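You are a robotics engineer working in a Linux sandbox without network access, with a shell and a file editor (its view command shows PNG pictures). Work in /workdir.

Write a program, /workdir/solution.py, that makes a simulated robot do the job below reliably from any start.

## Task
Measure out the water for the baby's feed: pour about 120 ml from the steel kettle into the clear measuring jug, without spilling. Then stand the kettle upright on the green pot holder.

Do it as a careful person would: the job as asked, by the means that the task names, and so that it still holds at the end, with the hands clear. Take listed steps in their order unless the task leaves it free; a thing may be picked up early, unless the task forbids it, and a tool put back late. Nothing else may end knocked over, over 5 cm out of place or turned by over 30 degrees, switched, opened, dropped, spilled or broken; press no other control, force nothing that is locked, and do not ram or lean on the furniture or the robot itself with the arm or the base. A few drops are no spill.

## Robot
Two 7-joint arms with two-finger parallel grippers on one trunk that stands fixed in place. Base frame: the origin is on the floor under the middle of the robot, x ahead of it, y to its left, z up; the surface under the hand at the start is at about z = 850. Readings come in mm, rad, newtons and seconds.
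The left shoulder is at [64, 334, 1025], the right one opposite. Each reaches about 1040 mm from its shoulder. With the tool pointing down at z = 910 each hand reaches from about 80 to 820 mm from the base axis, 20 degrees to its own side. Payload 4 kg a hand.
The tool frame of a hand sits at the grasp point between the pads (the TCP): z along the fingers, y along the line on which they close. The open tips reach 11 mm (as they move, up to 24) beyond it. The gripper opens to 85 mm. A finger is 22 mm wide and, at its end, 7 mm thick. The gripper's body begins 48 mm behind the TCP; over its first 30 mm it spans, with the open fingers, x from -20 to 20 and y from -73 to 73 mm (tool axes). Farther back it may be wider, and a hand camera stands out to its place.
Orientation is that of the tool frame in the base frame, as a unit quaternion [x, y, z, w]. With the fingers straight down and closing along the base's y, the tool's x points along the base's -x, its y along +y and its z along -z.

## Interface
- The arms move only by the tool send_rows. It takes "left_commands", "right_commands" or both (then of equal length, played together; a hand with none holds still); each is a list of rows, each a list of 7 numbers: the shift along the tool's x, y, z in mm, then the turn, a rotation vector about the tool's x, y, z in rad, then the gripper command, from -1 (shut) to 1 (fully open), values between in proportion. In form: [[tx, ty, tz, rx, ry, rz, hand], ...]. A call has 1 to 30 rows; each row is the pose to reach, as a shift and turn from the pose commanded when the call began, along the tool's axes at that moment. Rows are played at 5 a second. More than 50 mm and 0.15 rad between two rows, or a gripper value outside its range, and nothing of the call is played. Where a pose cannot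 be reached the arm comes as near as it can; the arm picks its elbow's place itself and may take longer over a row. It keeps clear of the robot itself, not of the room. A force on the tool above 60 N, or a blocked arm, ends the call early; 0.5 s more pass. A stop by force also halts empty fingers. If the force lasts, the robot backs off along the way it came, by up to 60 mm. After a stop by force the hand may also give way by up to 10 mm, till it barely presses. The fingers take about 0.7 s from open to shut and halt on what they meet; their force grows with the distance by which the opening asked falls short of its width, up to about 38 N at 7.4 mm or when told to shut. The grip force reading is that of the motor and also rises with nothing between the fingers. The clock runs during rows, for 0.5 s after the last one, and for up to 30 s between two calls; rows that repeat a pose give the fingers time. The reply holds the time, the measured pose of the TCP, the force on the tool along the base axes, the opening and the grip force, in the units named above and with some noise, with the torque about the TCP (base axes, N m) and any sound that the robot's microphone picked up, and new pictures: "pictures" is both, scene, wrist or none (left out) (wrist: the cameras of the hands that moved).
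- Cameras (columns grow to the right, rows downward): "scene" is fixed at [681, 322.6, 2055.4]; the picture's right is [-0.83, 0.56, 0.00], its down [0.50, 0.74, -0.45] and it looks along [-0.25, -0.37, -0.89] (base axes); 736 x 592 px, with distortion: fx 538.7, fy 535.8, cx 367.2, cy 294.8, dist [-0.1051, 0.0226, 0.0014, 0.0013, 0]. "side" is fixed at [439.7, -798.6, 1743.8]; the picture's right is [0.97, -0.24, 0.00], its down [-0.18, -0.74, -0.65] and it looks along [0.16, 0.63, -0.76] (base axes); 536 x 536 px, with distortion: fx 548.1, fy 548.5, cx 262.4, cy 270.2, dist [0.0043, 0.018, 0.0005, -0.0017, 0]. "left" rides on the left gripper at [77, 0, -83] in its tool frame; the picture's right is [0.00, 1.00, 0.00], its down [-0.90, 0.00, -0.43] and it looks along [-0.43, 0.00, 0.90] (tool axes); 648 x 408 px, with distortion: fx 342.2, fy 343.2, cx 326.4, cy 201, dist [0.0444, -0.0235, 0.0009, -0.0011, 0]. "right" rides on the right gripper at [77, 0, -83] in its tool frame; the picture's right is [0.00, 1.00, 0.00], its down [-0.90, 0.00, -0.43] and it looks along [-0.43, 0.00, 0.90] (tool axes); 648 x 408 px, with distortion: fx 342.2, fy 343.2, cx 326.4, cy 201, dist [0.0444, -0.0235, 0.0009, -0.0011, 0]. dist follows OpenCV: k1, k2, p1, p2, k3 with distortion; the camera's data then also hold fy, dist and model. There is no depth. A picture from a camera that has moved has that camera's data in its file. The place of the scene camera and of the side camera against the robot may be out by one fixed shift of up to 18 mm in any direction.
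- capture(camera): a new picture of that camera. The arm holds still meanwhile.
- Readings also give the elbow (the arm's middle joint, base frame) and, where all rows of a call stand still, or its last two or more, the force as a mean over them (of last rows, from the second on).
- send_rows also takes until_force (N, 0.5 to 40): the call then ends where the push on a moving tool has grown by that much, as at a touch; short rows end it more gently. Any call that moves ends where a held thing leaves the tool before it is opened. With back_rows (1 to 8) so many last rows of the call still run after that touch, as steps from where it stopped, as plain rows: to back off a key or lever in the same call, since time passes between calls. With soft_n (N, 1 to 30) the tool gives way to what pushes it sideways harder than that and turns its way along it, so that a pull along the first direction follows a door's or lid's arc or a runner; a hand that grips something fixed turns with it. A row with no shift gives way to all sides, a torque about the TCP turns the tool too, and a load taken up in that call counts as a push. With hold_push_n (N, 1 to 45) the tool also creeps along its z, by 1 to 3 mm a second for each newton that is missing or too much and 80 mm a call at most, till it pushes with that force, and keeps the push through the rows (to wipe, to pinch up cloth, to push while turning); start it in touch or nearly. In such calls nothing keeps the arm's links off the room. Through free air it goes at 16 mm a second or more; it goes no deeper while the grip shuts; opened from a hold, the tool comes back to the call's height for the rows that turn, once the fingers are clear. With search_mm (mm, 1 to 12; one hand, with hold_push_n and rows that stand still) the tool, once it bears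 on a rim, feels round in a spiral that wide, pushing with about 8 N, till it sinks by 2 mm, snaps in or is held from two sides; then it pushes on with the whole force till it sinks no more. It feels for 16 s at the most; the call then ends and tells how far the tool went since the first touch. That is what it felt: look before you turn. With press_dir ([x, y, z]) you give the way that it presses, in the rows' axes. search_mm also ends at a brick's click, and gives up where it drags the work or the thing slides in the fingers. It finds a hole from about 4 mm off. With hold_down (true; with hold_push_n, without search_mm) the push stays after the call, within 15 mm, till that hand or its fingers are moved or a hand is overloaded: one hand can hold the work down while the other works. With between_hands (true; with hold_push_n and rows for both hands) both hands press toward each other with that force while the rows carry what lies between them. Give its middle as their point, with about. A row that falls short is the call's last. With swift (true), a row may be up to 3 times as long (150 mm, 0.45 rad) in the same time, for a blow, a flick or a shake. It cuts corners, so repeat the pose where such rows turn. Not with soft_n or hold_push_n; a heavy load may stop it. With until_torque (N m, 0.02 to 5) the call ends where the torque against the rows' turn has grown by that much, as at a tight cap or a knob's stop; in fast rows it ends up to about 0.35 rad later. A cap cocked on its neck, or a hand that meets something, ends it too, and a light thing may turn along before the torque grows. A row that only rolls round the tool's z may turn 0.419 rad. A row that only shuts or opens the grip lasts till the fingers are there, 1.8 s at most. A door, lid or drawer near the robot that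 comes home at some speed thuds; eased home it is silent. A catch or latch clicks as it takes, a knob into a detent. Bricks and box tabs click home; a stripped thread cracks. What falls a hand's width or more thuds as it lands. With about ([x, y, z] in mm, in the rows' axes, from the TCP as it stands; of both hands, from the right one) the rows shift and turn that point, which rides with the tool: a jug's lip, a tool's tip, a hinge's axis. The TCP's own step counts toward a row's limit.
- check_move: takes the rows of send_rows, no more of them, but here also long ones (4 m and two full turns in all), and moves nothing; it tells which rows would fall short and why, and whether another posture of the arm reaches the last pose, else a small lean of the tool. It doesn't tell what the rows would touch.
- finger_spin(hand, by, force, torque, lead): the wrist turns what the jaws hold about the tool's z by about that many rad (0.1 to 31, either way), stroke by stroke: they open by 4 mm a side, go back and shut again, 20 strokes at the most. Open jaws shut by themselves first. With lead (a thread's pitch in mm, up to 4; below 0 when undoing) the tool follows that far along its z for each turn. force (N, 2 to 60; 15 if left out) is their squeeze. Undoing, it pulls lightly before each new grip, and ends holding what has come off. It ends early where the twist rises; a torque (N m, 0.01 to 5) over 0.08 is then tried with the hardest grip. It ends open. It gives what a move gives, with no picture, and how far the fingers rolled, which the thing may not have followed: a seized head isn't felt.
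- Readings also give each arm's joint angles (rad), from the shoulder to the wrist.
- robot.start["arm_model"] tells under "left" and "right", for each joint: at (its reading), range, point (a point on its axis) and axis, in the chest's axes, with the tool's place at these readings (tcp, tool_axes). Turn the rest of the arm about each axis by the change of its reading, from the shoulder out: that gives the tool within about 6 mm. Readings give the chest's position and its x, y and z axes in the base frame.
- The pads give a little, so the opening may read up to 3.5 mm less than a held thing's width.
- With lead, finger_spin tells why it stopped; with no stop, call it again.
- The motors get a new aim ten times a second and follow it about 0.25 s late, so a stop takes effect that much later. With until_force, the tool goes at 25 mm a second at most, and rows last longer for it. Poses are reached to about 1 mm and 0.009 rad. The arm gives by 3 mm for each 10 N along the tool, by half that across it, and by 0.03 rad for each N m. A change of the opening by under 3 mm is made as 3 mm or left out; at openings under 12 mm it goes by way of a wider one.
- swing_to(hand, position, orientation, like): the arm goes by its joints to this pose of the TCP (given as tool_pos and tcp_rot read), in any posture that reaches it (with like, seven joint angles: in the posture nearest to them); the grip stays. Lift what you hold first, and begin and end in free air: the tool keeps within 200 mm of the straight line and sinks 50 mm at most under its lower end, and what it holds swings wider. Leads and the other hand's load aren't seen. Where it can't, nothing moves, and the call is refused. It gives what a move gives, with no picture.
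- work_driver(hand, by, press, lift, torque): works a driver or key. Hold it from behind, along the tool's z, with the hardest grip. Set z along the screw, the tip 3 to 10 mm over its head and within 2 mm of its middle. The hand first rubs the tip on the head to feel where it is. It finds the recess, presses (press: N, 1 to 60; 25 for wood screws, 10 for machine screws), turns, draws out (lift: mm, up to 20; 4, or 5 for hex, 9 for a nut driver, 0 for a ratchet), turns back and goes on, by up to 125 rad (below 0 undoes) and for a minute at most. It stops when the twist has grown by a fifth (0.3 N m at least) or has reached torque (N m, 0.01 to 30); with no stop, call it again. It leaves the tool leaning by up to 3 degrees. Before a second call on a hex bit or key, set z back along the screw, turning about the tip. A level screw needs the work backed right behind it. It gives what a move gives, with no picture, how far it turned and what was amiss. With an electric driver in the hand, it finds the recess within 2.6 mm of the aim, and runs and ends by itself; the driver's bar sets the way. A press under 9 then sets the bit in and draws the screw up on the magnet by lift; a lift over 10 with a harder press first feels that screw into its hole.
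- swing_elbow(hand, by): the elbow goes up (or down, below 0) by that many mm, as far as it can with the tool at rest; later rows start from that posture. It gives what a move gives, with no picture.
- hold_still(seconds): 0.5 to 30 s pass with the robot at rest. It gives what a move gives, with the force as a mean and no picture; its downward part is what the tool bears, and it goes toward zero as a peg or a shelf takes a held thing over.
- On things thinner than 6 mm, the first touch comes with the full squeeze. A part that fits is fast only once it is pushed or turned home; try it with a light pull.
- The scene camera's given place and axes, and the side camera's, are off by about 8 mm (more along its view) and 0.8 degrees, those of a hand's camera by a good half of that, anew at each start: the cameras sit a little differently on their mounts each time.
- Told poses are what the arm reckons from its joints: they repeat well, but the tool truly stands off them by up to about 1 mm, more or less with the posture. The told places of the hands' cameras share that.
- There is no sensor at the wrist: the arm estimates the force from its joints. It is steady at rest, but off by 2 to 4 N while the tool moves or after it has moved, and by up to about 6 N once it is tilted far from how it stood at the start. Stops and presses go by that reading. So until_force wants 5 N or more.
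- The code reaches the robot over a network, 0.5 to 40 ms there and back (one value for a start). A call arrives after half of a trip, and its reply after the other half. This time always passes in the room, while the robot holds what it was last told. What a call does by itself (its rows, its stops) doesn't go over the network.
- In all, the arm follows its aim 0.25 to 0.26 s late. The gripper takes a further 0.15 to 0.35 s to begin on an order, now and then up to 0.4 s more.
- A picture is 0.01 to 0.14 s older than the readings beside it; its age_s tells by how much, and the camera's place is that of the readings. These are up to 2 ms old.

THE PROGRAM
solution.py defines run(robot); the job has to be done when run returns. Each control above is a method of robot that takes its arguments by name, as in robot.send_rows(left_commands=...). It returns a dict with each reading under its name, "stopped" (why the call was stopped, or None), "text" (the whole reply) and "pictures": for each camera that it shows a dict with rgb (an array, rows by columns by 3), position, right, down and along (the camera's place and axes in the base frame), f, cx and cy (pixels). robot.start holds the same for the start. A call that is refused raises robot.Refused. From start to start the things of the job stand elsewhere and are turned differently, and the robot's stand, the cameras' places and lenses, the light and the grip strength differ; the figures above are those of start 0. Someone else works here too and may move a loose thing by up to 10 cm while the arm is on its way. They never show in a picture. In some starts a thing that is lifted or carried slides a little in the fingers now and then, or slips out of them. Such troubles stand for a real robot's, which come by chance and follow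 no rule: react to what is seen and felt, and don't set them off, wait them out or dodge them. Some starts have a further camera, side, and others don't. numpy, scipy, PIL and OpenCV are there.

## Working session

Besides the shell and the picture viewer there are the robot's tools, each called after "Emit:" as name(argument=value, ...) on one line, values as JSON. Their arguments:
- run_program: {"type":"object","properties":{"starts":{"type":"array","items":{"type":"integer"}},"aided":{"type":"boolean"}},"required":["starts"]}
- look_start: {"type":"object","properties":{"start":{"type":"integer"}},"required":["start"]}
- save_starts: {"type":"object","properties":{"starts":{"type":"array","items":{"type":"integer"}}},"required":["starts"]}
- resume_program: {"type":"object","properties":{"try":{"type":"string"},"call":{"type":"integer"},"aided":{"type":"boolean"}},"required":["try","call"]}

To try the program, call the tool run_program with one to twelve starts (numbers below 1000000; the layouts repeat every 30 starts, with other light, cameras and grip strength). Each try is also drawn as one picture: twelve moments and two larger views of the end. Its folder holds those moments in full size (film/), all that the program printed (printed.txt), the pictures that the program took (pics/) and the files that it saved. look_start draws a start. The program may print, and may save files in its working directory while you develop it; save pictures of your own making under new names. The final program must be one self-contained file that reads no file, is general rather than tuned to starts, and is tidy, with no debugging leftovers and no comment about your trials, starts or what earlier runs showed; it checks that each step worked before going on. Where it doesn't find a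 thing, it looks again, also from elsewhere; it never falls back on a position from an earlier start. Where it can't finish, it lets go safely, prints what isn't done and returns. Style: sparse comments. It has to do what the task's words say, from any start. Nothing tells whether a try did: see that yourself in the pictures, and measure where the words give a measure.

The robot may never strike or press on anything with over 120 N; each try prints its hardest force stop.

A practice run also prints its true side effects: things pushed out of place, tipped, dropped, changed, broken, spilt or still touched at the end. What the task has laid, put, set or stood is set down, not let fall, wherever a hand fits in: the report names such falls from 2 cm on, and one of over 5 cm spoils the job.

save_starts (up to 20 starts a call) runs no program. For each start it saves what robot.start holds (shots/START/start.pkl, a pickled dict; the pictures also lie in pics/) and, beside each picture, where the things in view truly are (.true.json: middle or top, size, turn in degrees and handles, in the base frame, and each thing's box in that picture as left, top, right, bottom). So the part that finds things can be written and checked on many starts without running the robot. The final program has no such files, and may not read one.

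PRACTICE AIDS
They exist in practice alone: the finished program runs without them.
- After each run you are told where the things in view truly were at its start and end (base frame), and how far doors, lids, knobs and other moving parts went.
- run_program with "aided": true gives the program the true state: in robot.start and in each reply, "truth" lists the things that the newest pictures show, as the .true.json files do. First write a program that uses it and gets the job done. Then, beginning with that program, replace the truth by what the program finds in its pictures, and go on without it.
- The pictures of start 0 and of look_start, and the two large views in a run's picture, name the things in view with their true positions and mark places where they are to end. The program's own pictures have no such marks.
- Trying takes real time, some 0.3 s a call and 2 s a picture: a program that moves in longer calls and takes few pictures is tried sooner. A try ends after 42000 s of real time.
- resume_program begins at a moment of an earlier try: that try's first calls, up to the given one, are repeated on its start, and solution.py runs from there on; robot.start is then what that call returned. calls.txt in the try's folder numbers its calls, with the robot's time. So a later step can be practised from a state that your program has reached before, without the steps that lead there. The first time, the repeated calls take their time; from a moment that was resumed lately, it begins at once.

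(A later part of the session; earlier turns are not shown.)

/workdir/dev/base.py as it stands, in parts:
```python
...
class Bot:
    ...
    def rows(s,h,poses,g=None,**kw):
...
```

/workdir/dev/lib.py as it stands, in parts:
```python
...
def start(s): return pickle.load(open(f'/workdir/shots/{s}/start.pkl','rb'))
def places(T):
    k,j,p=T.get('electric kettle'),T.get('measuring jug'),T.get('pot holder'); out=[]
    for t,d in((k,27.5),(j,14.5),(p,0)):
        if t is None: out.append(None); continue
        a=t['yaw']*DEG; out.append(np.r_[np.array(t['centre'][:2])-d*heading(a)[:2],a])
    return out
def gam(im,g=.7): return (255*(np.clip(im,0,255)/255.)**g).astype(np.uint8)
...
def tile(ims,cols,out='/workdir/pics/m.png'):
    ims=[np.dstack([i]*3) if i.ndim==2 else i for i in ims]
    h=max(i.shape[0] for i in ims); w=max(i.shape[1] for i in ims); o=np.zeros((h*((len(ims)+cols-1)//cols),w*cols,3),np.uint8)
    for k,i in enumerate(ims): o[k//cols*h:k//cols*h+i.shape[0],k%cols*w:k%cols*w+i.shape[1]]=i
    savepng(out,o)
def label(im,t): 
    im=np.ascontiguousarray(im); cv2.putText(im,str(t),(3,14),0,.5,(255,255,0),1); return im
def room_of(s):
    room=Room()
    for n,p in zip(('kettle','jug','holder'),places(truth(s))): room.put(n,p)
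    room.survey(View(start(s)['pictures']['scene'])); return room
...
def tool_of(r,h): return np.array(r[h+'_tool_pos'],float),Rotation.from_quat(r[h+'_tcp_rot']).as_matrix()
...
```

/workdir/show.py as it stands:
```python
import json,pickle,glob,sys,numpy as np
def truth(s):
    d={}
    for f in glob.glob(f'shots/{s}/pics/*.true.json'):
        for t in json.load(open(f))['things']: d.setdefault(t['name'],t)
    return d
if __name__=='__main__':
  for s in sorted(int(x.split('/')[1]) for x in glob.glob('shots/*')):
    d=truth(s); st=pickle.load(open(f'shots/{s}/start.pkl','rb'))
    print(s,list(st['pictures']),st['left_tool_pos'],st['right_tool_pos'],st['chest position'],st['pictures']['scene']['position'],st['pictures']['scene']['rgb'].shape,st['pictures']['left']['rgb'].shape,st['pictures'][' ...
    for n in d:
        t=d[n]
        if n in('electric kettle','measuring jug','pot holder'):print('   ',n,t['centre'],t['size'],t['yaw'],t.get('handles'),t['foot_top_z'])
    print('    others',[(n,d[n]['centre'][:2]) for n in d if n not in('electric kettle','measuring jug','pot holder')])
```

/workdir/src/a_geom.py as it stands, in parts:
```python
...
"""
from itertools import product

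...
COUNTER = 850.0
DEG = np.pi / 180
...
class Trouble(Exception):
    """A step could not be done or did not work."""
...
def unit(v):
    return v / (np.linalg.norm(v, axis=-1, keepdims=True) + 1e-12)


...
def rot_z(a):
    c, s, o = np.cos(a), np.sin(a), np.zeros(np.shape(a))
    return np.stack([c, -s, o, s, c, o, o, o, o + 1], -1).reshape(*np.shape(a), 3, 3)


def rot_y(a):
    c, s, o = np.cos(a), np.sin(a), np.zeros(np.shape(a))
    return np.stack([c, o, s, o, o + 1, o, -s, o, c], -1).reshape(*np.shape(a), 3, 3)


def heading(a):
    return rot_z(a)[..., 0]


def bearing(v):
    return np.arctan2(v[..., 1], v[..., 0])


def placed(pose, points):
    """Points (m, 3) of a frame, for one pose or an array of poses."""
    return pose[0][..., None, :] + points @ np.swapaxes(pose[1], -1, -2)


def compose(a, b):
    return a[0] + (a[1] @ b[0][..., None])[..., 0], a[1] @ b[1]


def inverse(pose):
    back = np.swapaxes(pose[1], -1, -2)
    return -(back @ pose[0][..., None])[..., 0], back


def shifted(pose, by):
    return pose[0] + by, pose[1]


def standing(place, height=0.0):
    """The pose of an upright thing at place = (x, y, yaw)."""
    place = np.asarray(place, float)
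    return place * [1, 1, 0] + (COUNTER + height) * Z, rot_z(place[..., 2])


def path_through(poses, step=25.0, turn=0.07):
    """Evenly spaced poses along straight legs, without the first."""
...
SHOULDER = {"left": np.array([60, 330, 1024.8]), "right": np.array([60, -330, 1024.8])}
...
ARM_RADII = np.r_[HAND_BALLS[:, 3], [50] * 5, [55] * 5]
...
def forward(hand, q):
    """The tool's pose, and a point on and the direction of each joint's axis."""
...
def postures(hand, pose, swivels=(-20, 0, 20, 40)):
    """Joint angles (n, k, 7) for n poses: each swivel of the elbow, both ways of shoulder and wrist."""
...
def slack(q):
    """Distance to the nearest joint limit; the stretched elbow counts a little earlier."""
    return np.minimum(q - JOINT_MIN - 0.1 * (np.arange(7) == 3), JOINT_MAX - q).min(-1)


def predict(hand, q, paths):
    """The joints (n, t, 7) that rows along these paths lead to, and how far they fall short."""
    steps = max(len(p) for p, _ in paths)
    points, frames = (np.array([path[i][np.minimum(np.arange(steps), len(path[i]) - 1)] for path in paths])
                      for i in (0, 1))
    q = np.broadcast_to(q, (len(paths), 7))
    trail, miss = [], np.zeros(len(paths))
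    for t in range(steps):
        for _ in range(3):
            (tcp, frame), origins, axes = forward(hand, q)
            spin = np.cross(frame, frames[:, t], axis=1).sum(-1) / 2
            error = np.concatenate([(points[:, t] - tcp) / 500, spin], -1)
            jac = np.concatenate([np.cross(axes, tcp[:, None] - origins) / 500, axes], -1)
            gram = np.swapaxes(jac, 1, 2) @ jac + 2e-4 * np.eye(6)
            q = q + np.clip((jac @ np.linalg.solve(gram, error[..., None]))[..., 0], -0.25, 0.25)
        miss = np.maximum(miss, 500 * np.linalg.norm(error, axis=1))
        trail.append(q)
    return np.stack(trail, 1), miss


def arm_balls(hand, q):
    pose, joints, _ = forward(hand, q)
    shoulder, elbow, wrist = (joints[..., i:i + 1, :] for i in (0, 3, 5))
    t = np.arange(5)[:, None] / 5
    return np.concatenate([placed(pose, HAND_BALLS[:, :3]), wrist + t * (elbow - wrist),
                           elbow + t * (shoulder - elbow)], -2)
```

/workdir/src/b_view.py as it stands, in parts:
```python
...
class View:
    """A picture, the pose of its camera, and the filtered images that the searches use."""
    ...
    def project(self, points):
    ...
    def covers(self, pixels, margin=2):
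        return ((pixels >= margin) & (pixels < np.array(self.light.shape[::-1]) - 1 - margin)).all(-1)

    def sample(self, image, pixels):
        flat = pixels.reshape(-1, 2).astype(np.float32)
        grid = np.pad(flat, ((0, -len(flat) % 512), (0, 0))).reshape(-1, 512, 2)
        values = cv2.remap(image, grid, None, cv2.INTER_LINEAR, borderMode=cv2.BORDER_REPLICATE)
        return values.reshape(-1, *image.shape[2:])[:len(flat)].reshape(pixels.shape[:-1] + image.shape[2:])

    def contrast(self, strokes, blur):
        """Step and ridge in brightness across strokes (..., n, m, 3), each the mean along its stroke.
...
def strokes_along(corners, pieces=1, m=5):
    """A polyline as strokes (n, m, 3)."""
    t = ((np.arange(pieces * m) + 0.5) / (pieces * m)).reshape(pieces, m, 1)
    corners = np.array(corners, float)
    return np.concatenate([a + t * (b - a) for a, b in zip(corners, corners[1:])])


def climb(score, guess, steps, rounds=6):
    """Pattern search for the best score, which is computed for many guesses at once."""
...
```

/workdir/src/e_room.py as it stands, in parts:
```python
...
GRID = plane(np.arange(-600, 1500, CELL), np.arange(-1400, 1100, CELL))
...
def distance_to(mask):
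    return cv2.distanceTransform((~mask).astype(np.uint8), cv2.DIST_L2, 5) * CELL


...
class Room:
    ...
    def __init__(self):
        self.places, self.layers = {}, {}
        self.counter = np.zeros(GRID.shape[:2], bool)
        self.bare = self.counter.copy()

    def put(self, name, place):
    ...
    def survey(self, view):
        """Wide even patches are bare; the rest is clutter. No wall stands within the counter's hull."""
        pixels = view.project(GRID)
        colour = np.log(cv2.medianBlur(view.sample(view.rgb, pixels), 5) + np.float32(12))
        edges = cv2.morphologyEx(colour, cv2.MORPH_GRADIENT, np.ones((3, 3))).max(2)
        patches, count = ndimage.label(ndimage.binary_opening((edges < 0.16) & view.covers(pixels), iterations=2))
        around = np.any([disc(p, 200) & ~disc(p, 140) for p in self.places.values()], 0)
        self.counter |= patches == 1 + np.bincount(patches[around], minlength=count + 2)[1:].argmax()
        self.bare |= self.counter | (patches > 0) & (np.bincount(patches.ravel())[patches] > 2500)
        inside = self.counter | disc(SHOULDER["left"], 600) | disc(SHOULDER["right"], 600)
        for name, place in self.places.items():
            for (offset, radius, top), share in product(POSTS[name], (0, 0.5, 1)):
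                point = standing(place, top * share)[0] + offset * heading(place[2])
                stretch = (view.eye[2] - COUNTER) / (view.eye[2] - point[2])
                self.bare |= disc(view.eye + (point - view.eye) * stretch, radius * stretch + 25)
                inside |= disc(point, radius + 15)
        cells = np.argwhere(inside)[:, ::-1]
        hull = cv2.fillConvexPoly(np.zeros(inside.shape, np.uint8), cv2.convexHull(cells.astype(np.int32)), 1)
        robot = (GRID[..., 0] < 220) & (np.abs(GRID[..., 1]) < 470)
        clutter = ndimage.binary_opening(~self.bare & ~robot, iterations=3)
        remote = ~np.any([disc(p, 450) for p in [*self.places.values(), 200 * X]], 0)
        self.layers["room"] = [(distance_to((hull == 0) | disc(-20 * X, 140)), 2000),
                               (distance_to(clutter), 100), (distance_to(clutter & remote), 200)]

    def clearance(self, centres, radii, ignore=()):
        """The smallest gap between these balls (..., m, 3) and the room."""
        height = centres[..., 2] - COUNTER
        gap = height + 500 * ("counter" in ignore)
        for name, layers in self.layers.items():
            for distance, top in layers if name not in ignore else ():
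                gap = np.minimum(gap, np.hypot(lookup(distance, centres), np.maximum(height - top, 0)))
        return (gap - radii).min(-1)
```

View /workdir/pics/m.png

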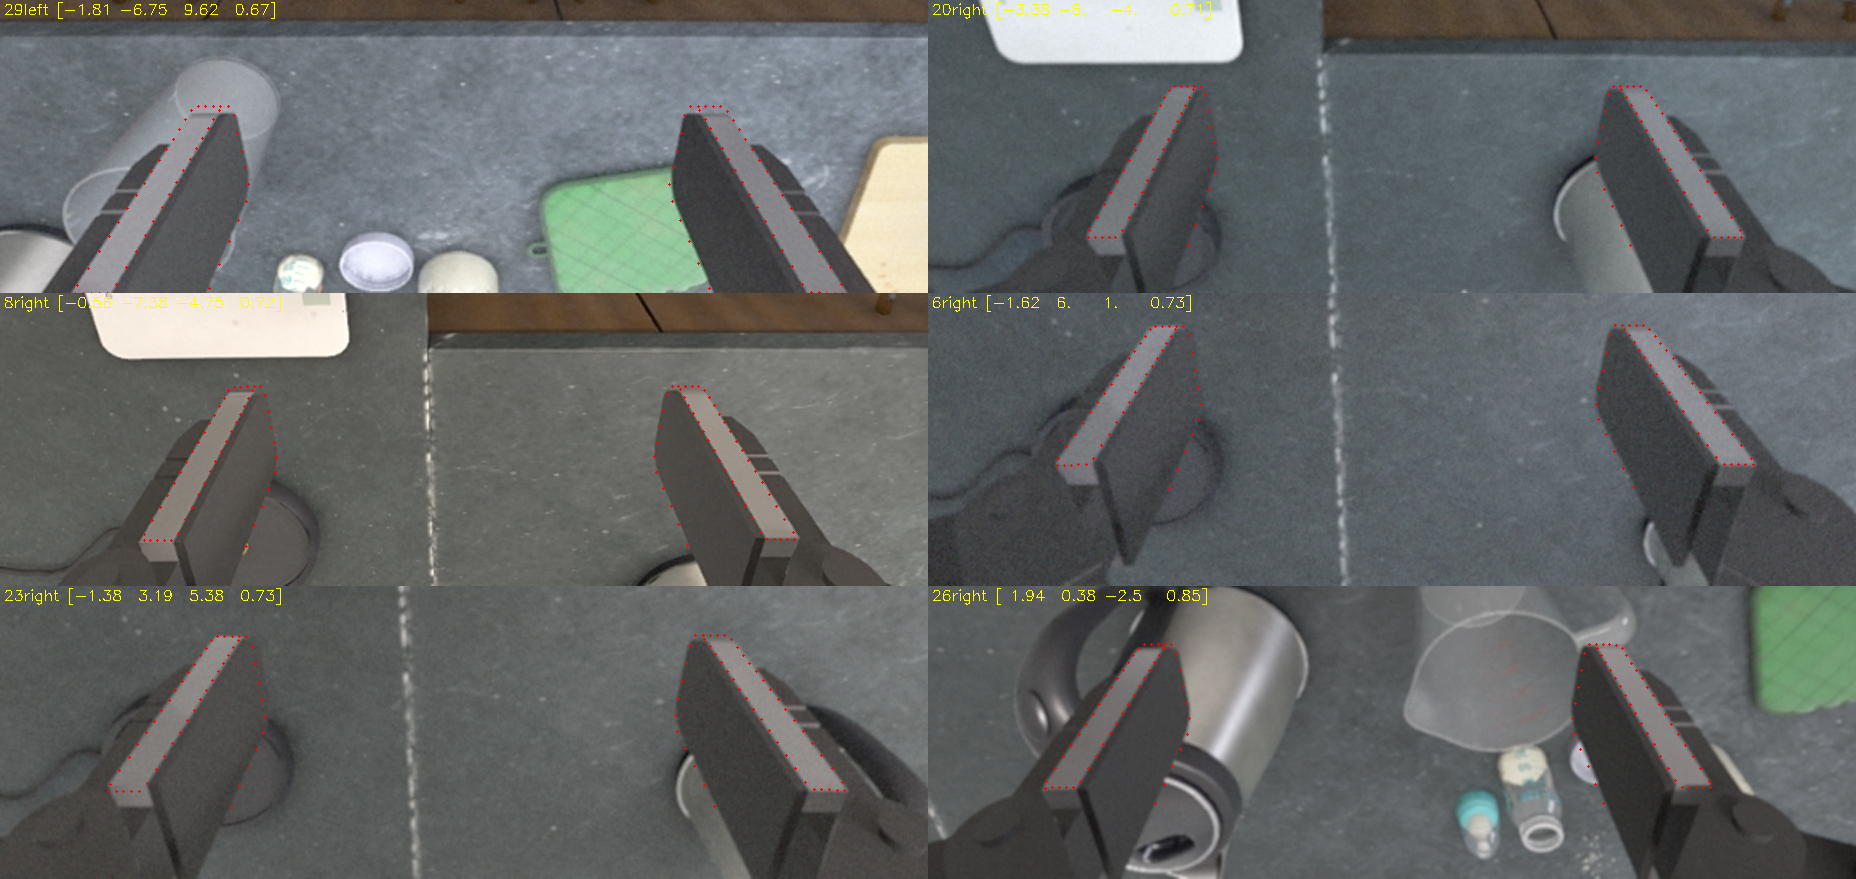

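```bash
cd /workdir; cat > src/c_find.py <<'E'


def calibrate(picture, tool):
    """The hand camera's true offset, along its own axes, from where the open fingers show."""
    view = View(picture)
    finger = np.concatenate([
        strokes_along([(11, 44.5, 8.7), (11, 44.5, -26.5)], 3), strokes_along([(11, 49.5, -26.5), (11, 49.5, -3)], 2),
        strokes_along([(11, 49.5, -3), (11, 49.5, 8.7), (11, 42.6, 8.7), (-10.5, 42.6, 8.7), (-10.5, 42.6, -13)]),
        strokes_along([(11, 44.5, -26.5), (11, 49.5, -26.5)])])
    strokes = placed(tool, np.concatenate([finger, (finger * [1, -1, 1])[:, ::-1]]))
    always_light = np.arange(20) % 10 < 5

    def score(offsets, blur=0.8):
        step = view.contrast(strokes - (offsets @ view.axes.T)[:, None, None], blur)[0]
        return np.where(always_light, step, np.abs(step)).mean(-1)

    offsets = np.array(list(product(np.arange(-14.0, 15), np.arange(-14.0, 15), np.arange(-20.0, 21, 2))))
    best = offsets[np.argsort(-score(offsets, 1.5))[:8]]
    offset, match = max((climb(score, o, np.array([0.5, 0.5, 1]), 4) for o in best), key=lambda fit: fit[1])
    return offset if match > 0.45 else np.zeros(3)
E
python - <<'E'
s=open('/workdir/src/e_room.py').read()
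s=s.replace("""        robot = (GRID[..., 0] < 220) & (np.abs(GRID[..., 1]) < 470)
        clutter = ndimage.binary_opening(~self.bare & ~robot, iterations=3)
""","""        self.seen |= view.covers(pixels)
        amid = distance_to(distance_to(self.counter) > 160) > 175
        robot = (GRID[..., 0] < 220) & (np.abs(GRID[..., 1]) < 470)
        clutter = ndimage.binary_opening(~self.bare & ~robot & (amid | ~self.seen | (GRID[..., 0] < 220)), iterations=3)
""").replace("""        self.counter = np.zeros(GRID.shape[:2], bool)
        self.bare = self.counter.copy()
""","""        self.seen, self.bare, self.counter = np.zeros((3, *GRID.shape[:2]), bool)
""")
open('/workdir/src/e_room.py','w').write(s)
s=open('/workdir/src/a_geom.py').read()
a=s.index("def predict("); b=s.index("def arm_balls")
s=s[:a]+'''def least_change(hand, q, error, rows=slice(None)):
    """The smallest change of the joints that makes up for these parts of the tool's error (shift, turn)."""
    (tcp, _), origins, axes = forward(hand, q)
    jac = np.concatenate([np.cross(axes, tcp[..., None, :] - origins) / 500, axes], -1)[..., rows]
    gram = np.swapaxes(jac, -1, -2) @ jac + 2e-4 * np.eye(jac.shape[-1])
    error = (error / [500, 500, 500, 1, 1, 1])[..., rows, None]
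    return np.clip((jac @ np.linalg.solve(gram, error))[..., 0], -0.25, 0.25)


def predict(hand, q, paths):
    """The joints (n, t, 7) that rows along these paths lead to, and how far they fall short."""
    steps = max(len(p) for p, _ in paths)
    points, frames = (np.array([path[i][np.minimum(np.arange(steps), len(path[i]) - 1)] for path in paths])
                      for i in (0, 1))
    q = np.broadcast_to(q, (len(paths), 7))
    trail, miss = [], np.zeros(len(paths))
    for t in range(steps):
        for _ in range(3):
            tcp, frame = forward(hand, q)[0]
            error = np.concatenate([points[:, t] - tcp, np.cross(frame, frames[:, t], axis=1).sum(-1) / 2], -1)
            q = q + least_change(hand, q, error)
        miss = np.maximum(miss, np.linalg.norm(error * [1, 1, 1, 300, 300, 300], axis=1))
        trail.append(q)
    return np.stack(trail, 1), miss


'''+s[b:]
open('/workdir/src/a_geom.py','w').write(s)
E
cat > src/f_plan.py <<'E'


# ---------------------------------------------------------------- planning

# The kettle's frame: z up from the middle of its foot, x towards its handle.
LIP = np.array([-78, 0, 178.0])
GRIP_POINT = np.array([126, 0, 105.0])
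KETTLE_BALLS = np.array([[(r - 14) * np.cos(a), (r - 14) * np.sin(a), z, 14] for a in np.arange(12) * 30 * DEG
                         for r, z in ((82, 14), (77, 50), (70, 90), (63, 130), (57, 178))]
                        + [[-68, 0, 170, 10], [100, 0, 172, 22], [122, 0, 130, 18], [110, 0, 40, 18]])
WEDGED, FLAT = 22 * DEG, 5 * DEG
CARRY_HEIGHT = 180.0
HOLDER_HEIGHT = 12.0
MAX_TILT = 90 * DEG
YAWS = np.arange(24) * 15 * DEG
HOPELESS = 50

Leg = namedtuple("Leg", "cost choice trail")
Grasp = namedtuple("Grasp", "cost hand side pitch trail")


def handle_grip(side, pitch, roll):
    """The tool in the kettle's frame: one finger through the handle, the jaws rolled so that they wedge on it."""
    along = np.array([0, side * np.cos(pitch), -np.sin(pitch)])
    return GRIP_POINT, rot_y(roll) @ np.column_stack([np.cross(side * X, along), side * X, along])


def pour_pose(jug, yaw, extra, tilt):
    """The kettle with its lip over the jug, as low as its belly allows."""
    top = CARRY_HEIGHT + LIP[2]
    back = np.interp(tilt / DEG, (0, 25, 60), (50, 28, 20))
    height = np.interp(tilt / DEG, (12, 25, 35, 45, 55, 70), (top, 290, 240, 210, 190, 178))
    frame = rot_z(yaw) @ rot_y(-tilt)
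    return standing(jug, min(height + extra, top))[0] + back * heading(yaw) - frame @ LIP, frame


def backed(pose, distance):
    return shifted(pose, -distance * pose[1][..., 2])


def approach(tool):
    return [shifted(backed(tool, 80), 170 * Z), backed(tool, 80), tool]


def penalty(value, good, bad):
    lack = np.maximum((good - value) / (good - bad), 0)
    return np.where(lack > 1, HOPELESS + lack, lack ** 2)


def cheapest(options, count=None):
    return sorted((o for o in options if o.cost < HOPELESS), key=lambda o: o.cost)[:count]


def plan_rows(room, hand, options, ignore=("kettle",), spare=60):
    """Legs for options (cost, choice, poses): the postures in which the arm can follow these poses by rows."""
    options = [o for o in options if o[0] < HOPELESS]
    paths = [path_through([poses[0], *poses], 40, 0.15) for _, _, poses in options]
    if not paths:
        return []
    seeds = postures(hand, tuple(np.array([path[i][0] for path in paths]) for i in (0, 1)))
    index, which = np.nonzero(slack(seeds) > 0.05)
    if not len(index):
        return []
    trail, miss = predict(hand, seeds[index, which], [paths[i] for i in index])
    balls = arm_balls(hand, trail)
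    stride = np.abs(np.diff(trail, axis=1)).max((1, 2))
    cost = (2 * penalty(room.clearance(balls, ARM_RADII, ignore).min(1), spare, -5)
            + 2 * penalty(slack(trail).min(1), 0.4, 0.04) + penalty(-miss, -2, -8) + penalty(-stride, -0.15, -0.4)
            + penalty(np.abs(trail[..., 5]).min(1), 0.7, 0) + penalty(balls[..., -5, 2].min(1), 1250, 900))
    return cheapest(Leg(c + options[i][0], options[i][1], t) for c, i, t in zip(cost, index, trail))


def plan_swing(room, hand, start, legs, grip=None, detours=0, ignore=()):
    """The best (cost, leg, joints on the way) from the joints start to the beginning of one of the legs.

    With a grip, the kettle in the hand stays upright at carrying height.
    """
    if not legs:
        return HOPELESS, None, None
    legs = legs * (detours + 1)
    goals = np.array([leg.trail[0] for leg in legs])
    bows = np.random.default_rng(len(legs)).normal(0, 0.45, goals.shape)
    bows[:len(legs) // (detours + 1)] = 0
    t = np.linspace(0, 1, 25)[:, None]
    trail = start + t * (goals - start)[:, None] + np.sin(np.pi * t) * bows[:, None]
    for _ in range(10 if grip else 0):
        foot, frame = compose(forward(hand, trail)[0], inverse(grip))
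        error = np.concatenate([(COUNTER + CARRY_HEIGHT - foot) * Z, np.cross(frame[..., 2], Z)], -1)
        trail[:, 1:-1] += least_change(hand, trail, error, slice(2, 5))[:, 1:-1]
    tool = forward(hand, trail)[0]
    gap = room.clearance(arm_balls(hand, trail), ARM_RADII, ignore)
    strides = np.abs(np.diff(trail, axis=1)).max(2)
    cost = 0.2 * strides.sum(1) + penalty(slack(trail[:, 2:]).min(1), 0.1, 0.02) + np.array([g.cost for g in legs])
    if grip:
        kettle = compose(tool, inverse(grip))
        low = room.clearance(placed(kettle, KETTLE_BALLS[:, :3]), KETTLE_BALLS[:, 3], ignore)
        gap = np.minimum(gap, low + 25)
        cost += penalty(-strides.max(1), -0.2, -0.45) + penalty(kettle[1][:, 1:-1, 2, 2].min(1), 0.9995, 0.998)
    else:
        cost += penalty(-tool[1][:, 2:, 2, 2].max(1), 0.1, -0.1)
    least = np.minimum(np.minimum(gap[:, 0], gap[:, -1]) - 3, 25)
    cost += 10 * (np.maximum(1 - gap / 80, 0) ** 2).mean(1) + HOPELESS * (gap.min(1) < least)
    return cost.min(), legs[cost.argmin()], trail[cost.argmin()]


def kettle_gap(room, poses, ignore):
    balls = placed(path_through(poses, 40, 0.15), KETTLE_BALLS[:, :3])
    return room.clearance(balls, KETTLE_BALLS[:, 3], ignore).min()


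def pour_options(room):
    """For each way that the kettle may face: (cost, (yaw, extra height), the kettle's poses as it tips)."""
    options = []
    for yaw in YAWS:
        heights = []
        for extra in (0, 25, 50, 75):
            poses = [pour_pose(room.places["jug"], yaw, extra, tilt) for tilt in np.linspace(0, MAX_TILT, 10)]
            heights.append((2 * penalty(kettle_gap(room, poses, ("kettle",)), 24, 10) + extra / 80, (yaw, extra), poses))
        options.append(min(heights, key=lambda o: o[0]))
    return options


def pour_legs(room, hand, side, pitch, options):
    rolls = np.interp(np.linspace(0, MAX_TILT, 10) / DEG, (35, 55), (WEDGED, FLAT))
    grips = [handle_grip(side, pitch, roll) for roll in rolls]
    return plan_rows(room, hand, [(cost, choice, [compose(p, g) for p, g in zip(poses, grips)])
                                  for cost, choice, poses in options])


def landing_legs(room, hand, grip, spots, height):
    """Legs that set the kettle down at one of the spots (cost, x, y, yaw) and take the hand away."""
    options = []
    for cost, *place in spots:
        poses = [standing(place, CARRY_HEIGHT), standing(place, height)]
        gap = kettle_gap(room, poses, ("kettle", "holder", "counter"))
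        tools = [compose(pose, grip) for pose in poses]
        options.append((cost + penalty(gap, 20, -15), np.array(place), tools + approach(tools[1])[1::-1]))
    return plan_rows(room, hand, options, spare=40)


def holder_spots(room, hand):
    centre = room.places["holder"][:2]
    nearer = unit(SHOULDER[hand][:2] - centre)
    return [(offset / 6, *(centre + offset * nearer), yaw) for offset in (0, 10) for yaw in YAWS]


def plan_grasp(room, place, pouring):
    """Ways to take the kettle from that place, the best first, with what follows counted in."""
    kettle, lifted = standing(place), standing(place, CARRY_HEIGHT)
    options = pour_options(room) if pouring else None
    ways = []
    for hand, side, pitch in product(SHOULDER, (1, -1), np.array([15, 25, 35]) * DEG):
        grip = handle_grip(side, pitch, WEDGED)
        takes = plan_rows(room, hand, [(0, None, approach(compose(kettle, grip)) + [compose(lifted, grip)])], spare=40)
        if not takes:
            continue
        landings = landing_legs(room, hand, grip, holder_spots(room, hand), HOLDER_HEIGHT)[:40]
        pours = pour_legs(room, hand, side, pitch, options)[:40] if pouring else None
        for take in takes[:6]:
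            cost, leg, _ = plan_swing(room, hand, take.trail[-1], pours if pouring else landings, grip, 0, ("kettle",))
            info=[take.cost,cost]
            if pouring and leg:
                more,l2,_=plan_swing(room, hand, leg.trail[0], landings, grip, 0, ("kettle",))
                cost += min(more, 8)
                info+=[leg.cost,leg.choice[0]/DEG,leg.choice[1],more]
            ways.append(Grasp(take.cost + cost + 2 * abs(pitch - 25 * DEG), hand, side, pitch, (take.trail,info)))
    return cheapest(ways)
E
sed -i 's/^from itertools import product/from collections import namedtuple\nfrom itertools import product/' src/a_geom.py
cat > /tmp/pl.py <<'E'
exec(open('/workdir/dev/lib.py').read())
for s in map(int,sys.argv[1:]):
    t=time.time(); room=room_of(s); t1=time.time()
    W=plan_grasp(room,room.places['kettle'],True); print(s,'t %.1f %.1f'%(t1-t,time.time()-t1)); seen=set()
    for w in W:
        if w[1:3] in seen: continue
        seen.add(w[1:3]); print('   %.2f'%w[0],w[1],w[2],round(w[3]/DEG),np.array(w[4][1]),w[4][0][0])
E
export OMP_NUM_THREADS=1; (python /tmp/pl.py $(seq 0 14) > /tmp/o1 2>&1 & python /tmp/pl.py $(seq 15 29) >/tmp/o2 2>&1; wait); cat /tmp/o1 /tmp/o2
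```

```text
0 t 0.4 0.1
1 t 0.4 1.3
   1.49 right 1 15 [  0.2    0.33   0.   315.     0.     0.62] [ 0.45  0.47  0.73  1.85  0.39 -0.47 -1.02]
2 t 0.4 2.7
   0.76 right -1 25 [  0.     0.47   0.   120.     0.     0.29] [ 0.33  0.63 -0.56  1.32 -1.6  -1.37  1.76]
   1.68 left -1 15 [ 0.1   0.9   0.38 60.   25.    0.33] [ 0.25  0.84 -0.97  1.39  2.24  0.74 -2.16]
3 t 0.4 0.9
   1.16 right 1 25 [  0.     0.63   0.09 330.     0.     0.54] [ 0.77  0.64  0.54  1.28  0.92  1.16 -2.11]
4 t 0.4 2.5
   1.41 right -1 25 [  0.     0.61   0.03 195.     0.     0.8 ] [ 0.82  0.4   0.    1.61 -1.83 -1.14  1.67]
   1.46 left -1 25 [ 0.01  1.21  0.66 30.   50.    0.24] [ 0.16  0.68 -1.15  1.57  1.9   0.9  -2.01]
5 t 0.4 1.4
   1.27 right -1 25 [  0.     1.02   0.27 120.     0.     0.25] [-0.42  0.37  0.    1.66  1.85 -1.2  -0.79]
6 t 0.4 0.1
7 t 0.4 1.3
   1.20 right 1 25 [  0.01   0.63   0.05 315.     0.     0.56] [ 0.27  0.8  -0.    0.9   1.18  1.02 -1.89]
8 t 0.4 1.2
   1.16 right 1 15 [  0.01   0.19   0.01 315.     0.     0.62] [ 0.07  0.61  0.58  1.56  1.05 -0.76 -1.51]
9 t 0.4 2.4
   1.27 left 1 25 [  0.05   0.54   0.   255.     0.     0.68] [ 1.05  0.56  0.6   1.44 -1.65  0.63  2.  ]
   1.29 right 1 25 [  0.     0.77   0.52 255.     0.     0.52] [ 1.05  0.59  0.57  1.37  0.87  1.44 -2.26]
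10 t 0.3 0.8
   2.68 right 1 35 [  0.15   1.44   0.8  300.    25.     0.75] [-2.05 -0.24 -1.58  1.9  -1.35  0.82  1.03]
11 t 0.3 0.9
   2.31 left -1 35 [ 0.51  1.26  0.89 60.    0.    0.19] [ 0.55  0.7   0.48  0.96 -1.03  0.75  0.44]
12 t 0.4 0.1
13 t 0.4 1.5
   2.98 right 1 25 [ 0.64  0.82  0.17 15.    0.    1.52] [-0.59  0.55 -1.54  1.98  1.75  1.55 -2.38]
   6.10 left 1 15 [  2.02   2.55   1.97 120.     0.     1.17] [ 0.79  0.75 -0.5   1.28 -1.13 -0.68  1.66]
14 t 0.4 0.9
   2.34 right 1 25 [ 0.27  1.08  0.64  0.   50.    0.99] [-0.64  0.88  0.42  0.78  1.67 -1.73 -1.88]
15 t 0.4 1.4
   2.29 right 1 15 [  0.05   1.23   0.61 300.    25.     0.67] [-0.77  0.36  0.    1.9  -1.01 -0.67  0.34]
16 t 0.4 1.3
   1.12 right 1 25 [  0.     0.82   0.64 315.    50.     0.3 ] [-1.57  0.63  0.    1.23  1.89 -1.13 -1.85]
17 t 0.4 0.7
   8.69 right 1 25 [  0.01   0.68   0.22 315.     0.    50.  ] [-0.2   0.56 -0.62  1.46  1.68  0.72 -2.06]
18 t 0.4 2.1
   1.82 left 1 15 [  0.05   0.62   0.07 195.     0.     0.8 ] [ 0.89  0.84 -0.45  1.09  1.86  0.82 -1.35]
   2.08 right 1 25 [  0.4    0.94   0.27 315.     0.     0.73] [-0.8   0.54 -1.6   2.03  1.82  1.3  -2.29]
19 t 0.4 0.9
   0.97 right -1 25 [0.4  0.42 0.08 0.   0.   0.15] [-1.02  0.42 -0.85  1.76 -1.33 -0.71  1.76]
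20 t 0.4 2.4
   1.29 right -1 25 [  0.15   0.87   0.01 105.     0.     0.27] [-0.97  0.87 -0.9   1.05 -0.52  1.58  2.09]
   1.86 right 1 35 [  0.06   0.75   0.25 285.     0.     0.7 ] [ 0.87  0.68  0.49  1.01  0.69  1.7  -2.18]
   1.87 left 1 25 [  0.01   0.66   0.17 255.     0.     1.2 ] [ 0.54  0.65  0.    1.19 -1.26  0.82  1.98]
21 t 0.4 0.1
22 t 0.4 1.5
   1.06 left -1 25 [  0.     0.83   0.23 120.     0.     0.23] [ 0.98  0.71 -0.51  1.17 -1.67 -1.63  0.88]
   2.47 right -1 35 [  0.61   0.8    0.2  150.     0.     0.71] [-0.7   0.47 -1.87  1.98  1.52  1.06 -1.08]
23 t 0.4 2.2
   1.32 right -1 25 [  0.02   0.86   0.04 120.     0.     0.44] [-1.04  0.72 -1.08  1.46 -0.59  1.09  2.05]
   1.80 left 1 35 [  0.11   0.74   0.04 195.     0.     0.6 ] [ 0.15  0.7  -0.49  0.99 -0.63  1.01  1.71]
24 t 0.4 1.3
   1.47 right 1 25 [0.22 0.6  0.1  0.   0.   0.65] [-0.9   0.33 -1.26  1.99  1.84  0.78 -2.3 ]
25 t 0.4 1.2
   1.93 right 1 25 [  0.     1.27   0.7  330.    50.     0.66] [ 0.06  0.66 -0.53  1.26  1.59  0.91 -2.02]
26 t 0.4 1.8
   1.31 left 1 25 [  0.06   0.51   0.08 255.     0.     0.74] [ 0.31  0.67 -1.19  1.63 -1.24 -0.63  2.07]
   2.22 right 1 15 [  0.06   1.07   0.14 315.     0.     0.73] [ 0.93  0.37  0.    1.88 -2.01 -1.71  0.42]
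27 t 0.4 1.8
   2.35 right -1 25 [ 0.02  1.73  0.72 60.    0.    0.6 ] [-0.83  0.94 -0.84  0.85 -0.52  1.55  1.99]
   2.64 left 1 25 [  1.26   0.66   0.06 150.     0.     0.72] [ 0.56  0.94  0.4   0.64 -1.45  1.21  1.8 ]
28 t 0.4 3.2
   1.44 left 1 25 [  0.     0.57   0.   255.     0.     0.86] [ 0.86  0.74  0.48  1.08 -1.52  0.95  1.92]
   2.44 right -1 25 [  0.8    1.12   0.24 180.     0.     0.53] [-0.87  0.84 -0.44  0.9  -0.79  1.85  2.23]
   3.28 right 1 25 [  0.01   1.11   0.64 285.    25.     2.16] [ 0.84  0.69  0.5   1.17 -2.33 -1.66  0.88]
29 t 0.4 1.1
   2.62 right 1 15 [  0.15   0.94   0.65 285.    25.     1.18] [ 0.45  0.43  0.78  1.92  0.4  -0.5  -1.01]
```

```bash
cd /workdir; cat >> dev/lib.py <<'E'
def grid(im,r1,r2,s,step=20):
    im=np.ascontiguousarray(im).copy()
    for x in range(int(np.ceil(r1[0]/step)*step),int(r1[1]),step):
        u=int(round((x-r1[0])/s)); im[::5,u]=(255,255,0); cv2.putText(im,str(x),(u+1,10),0,.35,(255,0,0))
    for y in range(int(np.ceil(r2[0]/step)*step),int(r2[1]),step):
        v=min(int(round((r2[1]-y)/s)),im.shape[0]-1); im[v,::5]=(255,255,0); cv2.putText(im,str(y),(1,v-1),0,.35,(255,0,0))
    return im
def ortho(v,o,e1,e2,r1,r2,s=.5,g=.7,step=20):
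    a=np.arange(r1[0],r1[1],s); b=np.arange(r2[1],r2[0],-s)
    uv=v.project(o+a[None,:,None]*e1+b[:,None,None]*e2).astype(np.float32)
    im=gam(cv2.remap(v.rgb,uv[...,0],uv[...,1],cv2.INTER_CUBIC),g)
    return grid(im,r1,r2,s,step) if step else im
E
cat > /tmp/v.py <<'E'
exec(open('/workdir/dev/lib.py').read())
st=start(1); c=calibrate(st['pictures']['left'],tool_of(st,'left')); print(c)
L=pickle.load(open('runs/013_start1/log.pkl','rb'))
r=[r for t,r in L if t=='empty'][0]; v=View(r['pictures']['left'],c); j=places(truth(1))[1]; print(j,j[2]/DEG,v.eye, truth(1)['measuring jug'])
o,R=standing(j); d=unit((v.eye-o)*[1,1,0]); print(bearing(d)/DEG)
tile([ortho(v,o+145*Z,R[:,0],R[:,1],(-100,120),(-80,80),.3,1),ortho(v,o+3*Z,R[:,0],R[:,1],(-70,70),(-80,80),.3,1,10),ortho(v,o,R[:,0],Z,(-100,120),(-20,160),.3,1),ortho(v,o+50*d,np.cross(Z,d),Z,(-70,70),(-10,150),.3,1,10)],2)
E
python /tmp/v.py
```

```text
[ 0.56 -3.    3.12]
[ 578.56 -139.75   -2.62] -150.0 [ 517.82   97.03 1051.08] {'name': 'measuring jug', 'centre': [566.0, -147.0, 922.0], 'size': [173.0, 120.0, 145.0], 'yaw': -150.0, 'tilt': 0, 'foot_top_z': [850.0, 995.0], 'handles': [[496.0, -187.0, 930.0]], 'box': [200, 214, 243, 280]}
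104.38779859246232
```

View /workdir/pics/m.png

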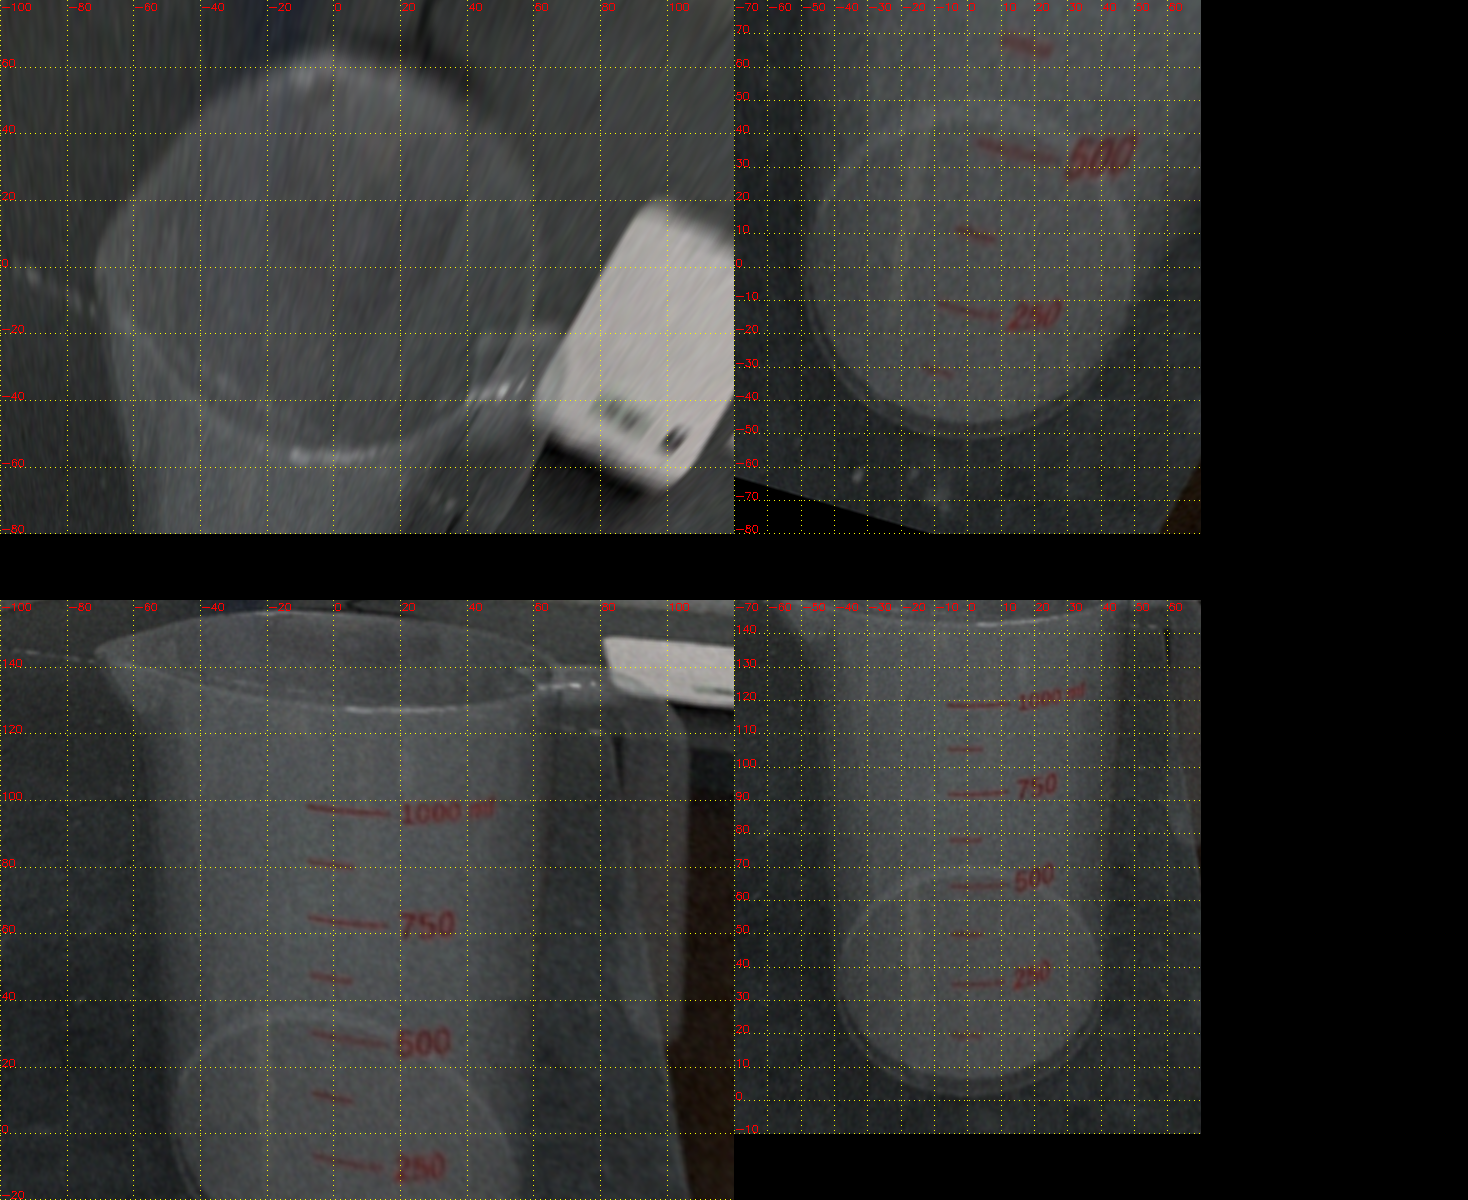

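```bash
cd /workdir; python - <<'E'
s=open('/workdir/src/e_room.py').read()
s=s.replace("""        self.places, self.layers = {}, {}
""","""        self.places, self.layers, self.other_arm = {}, {}, None
""").replace("""        return (gap - radii).min(-1)
""","""        if self.other_arm is not None:
            gap = np.minimum(gap, self.other_arm.query(centres, distance_upper_bound=220)[0] - 55)
        return (gap - radii).min(-1)
""")
open('/workdir/src/e_room.py','w').write(s)
s=open('/workdir/src/f_plan.py').read()
a=s.index("        for take in takes[:6]:")
s=s[:a]+'''        for take in takes[:6]:
            cost, leg, _ = plan_swing(room, hand, take.trail[-1], pours if pouring else landings, grip, 0, ("kettle",))
            if pouring and leg:
                cost += min(plan_swing(room, hand, leg.trail[0], landings, grip, 0, ("kettle",))[0], 8)
            ways.append(Grasp(take.cost + cost + 2 * abs(pitch - 25 * DEG), hand, side, pitch, take.trail))
    return cheapest(ways)


def view_legs(room, hand, start, target, name, distance, elevations, azimuth_cost=np.zeros_like):
    """Postures from which the hand's camera has a free view of the target, at the first elevation if it can."""
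    elevation, azimuth, roll = np.array(list(product(np.array(elevations) * DEG, YAWS, YAWS[::3]))).T
    axes = rot_z(azimuth) @ rot_y(-np.pi / 2 - elevation) @ rot_z(roll + np.pi / 2)
    eyes = target - distance * axes[..., 2]
    tools = compose((eyes, axes), inverse(CAMERA_MOUNT))
    sight = eyes[:, None] + np.linspace(0.1, 0.8, 10)[:, None] * (target - eyes)[:, None]
    cost = (3 * penalty(room.clearance(sight, 0, (name, "counter")), 50, -10) + azimuth_cost(azimuth)
            + 5 * np.abs(elevation - elevation[0]) + penalty(-tools[1][:, 2, 2], 0.3, 0.1))
    q = postures(hand, tools, (0, 25))
    cost = cost[:, None] + penalty(slack(q), 0.4, 0.1) + 0.1 * np.abs(q - start).sum(-1)
    q, cost = q[cost < HOPELESS], cost[cost < HOPELESS]
    cost += 3 * penalty(room.clearance(arm_balls(hand, q), ARM_RADII), 80, 30)
    return cheapest((Leg(c, None, joints[None]) for c, joints in zip(cost, q)), 24)
'''
open('/workdir/src/f_plan.py','w').write(s)
E
cat > src/g_body.py <<'E'


# ---------------------------------------------------------------- driving the robot

OPEN, SHUT = 85.0, 0.0


class Body:
    """The robot, with its latest readings and what each hand was last told."""

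    def __init__(self, robot):
        self.robot, self.readings = robot, dict(robot.start)
        self.aim = {hand: self.tool(hand) for hand in SHOULDER}
        self.opening = dict.fromkeys(SHOULDER, OPEN)
        self.mount = {hand: calibrate(robot.start["pictures"][hand], self.tool(hand)) for hand in SHOULDER}
        self.mount.update(scene=np.zeros(3), side=np.zeros(3))

    def tool(self, hand):
        return (np.array(self.readings[hand + "_tool_pos"], float),
                Rotation.from_quat(self.readings[hand + "_tcp_rot"]).as_matrix())

    def joints(self, hand):
        return np.array(self.readings[hand + "_joint angles"], float)

    def gap(self, hand):
        return self.readings[hand + "_finger_gap"]

    def view(self, camera):
        return View(self.robot.capture(camera=camera)["pictures"][camera], self.mount[camera])

    def wait(self, seconds):
        self.readings.update(self.robot.hold_still(seconds=seconds))

    def finish(self, hand, reply, goal):
        """Takes in a reply; returns why the hand did not get to its goal, or None."""
        self.readings.update(reply)
        fault = reply["stopped"] or next((key for key in reply if "out of reach" in key), None)
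        self.aim[hand] = self.tool(hand) if fault else goal
        return fault

    def rows(self, hand, points, frames, **options):
        for i in range(0, len(points), 30):
            shift, frame = compose(inverse(self.aim[hand]), (points[i:i + 30], frames[i:i + 30]))
            grip = np.full(len(shift), self.opening[hand] / 42.5 - 1)
            rows = np.column_stack([shift, Rotation.from_matrix(frame).as_rotvec(), grip]).tolist()
            reply = self.robot.send_rows(**{hand + "_commands": rows}, **options)
            fault = self.finish(hand, reply, (points[i:i + 30][-1], frames[i:i + 30][-1]))
            if fault:
                return fault

    def try_move(self, hand, *poses, step=25, turn=0.07, **options):
        return self.rows(hand, *path_through([self.aim[hand], *poses], step, turn), **options)

    def move(self, hand, *poses, **options):
        fault = self.try_move(hand, *poses, **options)
        if fault:
            raise Trouble(f"the {hand} hand's move ended early ({fault})")

    def grip(self, hand, opening, rows=4):
        self.opening[hand] = opening
        self.try_move(hand, *[self.aim[hand]] * rows)

    def swing(self, hand, trail, stride):
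        """Follows the joint angles of a trail, in hops short enough to keep close to it."""
        done = 0
        while done < len(trail) - 1:
            far = np.abs(trail[done + 2:] - trail[done]).max(1) > stride
            done += 1 + np.r_[far, True].argmax()
            point, frame = forward(hand, trail[done])[0]
            try:
                reply = self.robot.swing_to(hand=hand, position=point.tolist(), like=trail[done].tolist(),
                                            orientation=Rotation.from_matrix(frame).as_quat().tolist())
            except self.robot.Refused as refusal:
                return str(refusal)
            fault = self.finish(hand, reply, (point, frame))
            if fault or np.abs(self.joints(hand) - trail[done]).max() > 0.5 + 2 * (abs(trail[done, 5]) < 0.2):
                return fault or "the arm took another posture"
E
cat > src/d_level.py <<'E'


JUG_FLOOR, ML_PER_MM = 3.0, 7.55


class Gauge:
    """Reads the water in the jug from a camera at rest: it shows as a changed band on the near wall."""

    def __init__(self, empty, jug):
        foot = standing(jug)[0]
        self.depths = np.arange(-4, 60, 0.5)
        around = heading(bearing(empty.eye - foot) + np.linspace(-50, 50, 41) * DEG)
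        depth = self.depths[:, None, None]
        self.pixels = empty.project(foot + (48 + 0.07 * depth) * around + (JUG_FLOOR + depth) * Z)
        self.empty = empty.sample(empty.light, self.pixels)

    def change(self, view):
        change = ndimage.gaussian_filter(view.sample(view.light, self.pixels) - self.empty, (0.7, 1))
        return change - np.median(change[self.depths > 35])

    def read(self, view):
        profile = np.median(np.abs(self.change(view)), axis=1)
        wet = self.depths >= 0
        limit = max(0.07, 0.5 * profile[wet].max())
        total = np.cumsum((profile - limit) * wet)
        top = total.argmax()
        if total[top] <= 0:
            return 0.0
        return ML_PER_MM * np.interp(-limit, -profile[top:top + 2], self.depths[top:top + 2])
E
cat > /tmp/v.py <<'E'
exec(open('/workdir/dev/lib.py').read())
st=start(1); c=calibrate(st['pictures']['left'],tool_of(st,'left'))
L=pickle.load(open('runs/013_start1/log.pkl','rb')); j=places(truth(1))[1]; ims=[]
for t,r in L:
    if not t: continue
    v=View(r['pictures']['left'],c)
    if t=='empty': g=Gauge(v,j)
    ims.append(label(cv2.resize(np.clip(128+300*g.change(v),0,255).astype(np.uint8)[::-1],None,fx=4,fy=2),f'{t} {g.read(v):.0f}'))
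tile(ims,11)
E
python /tmp/v.py
```

```text
(no output)
```

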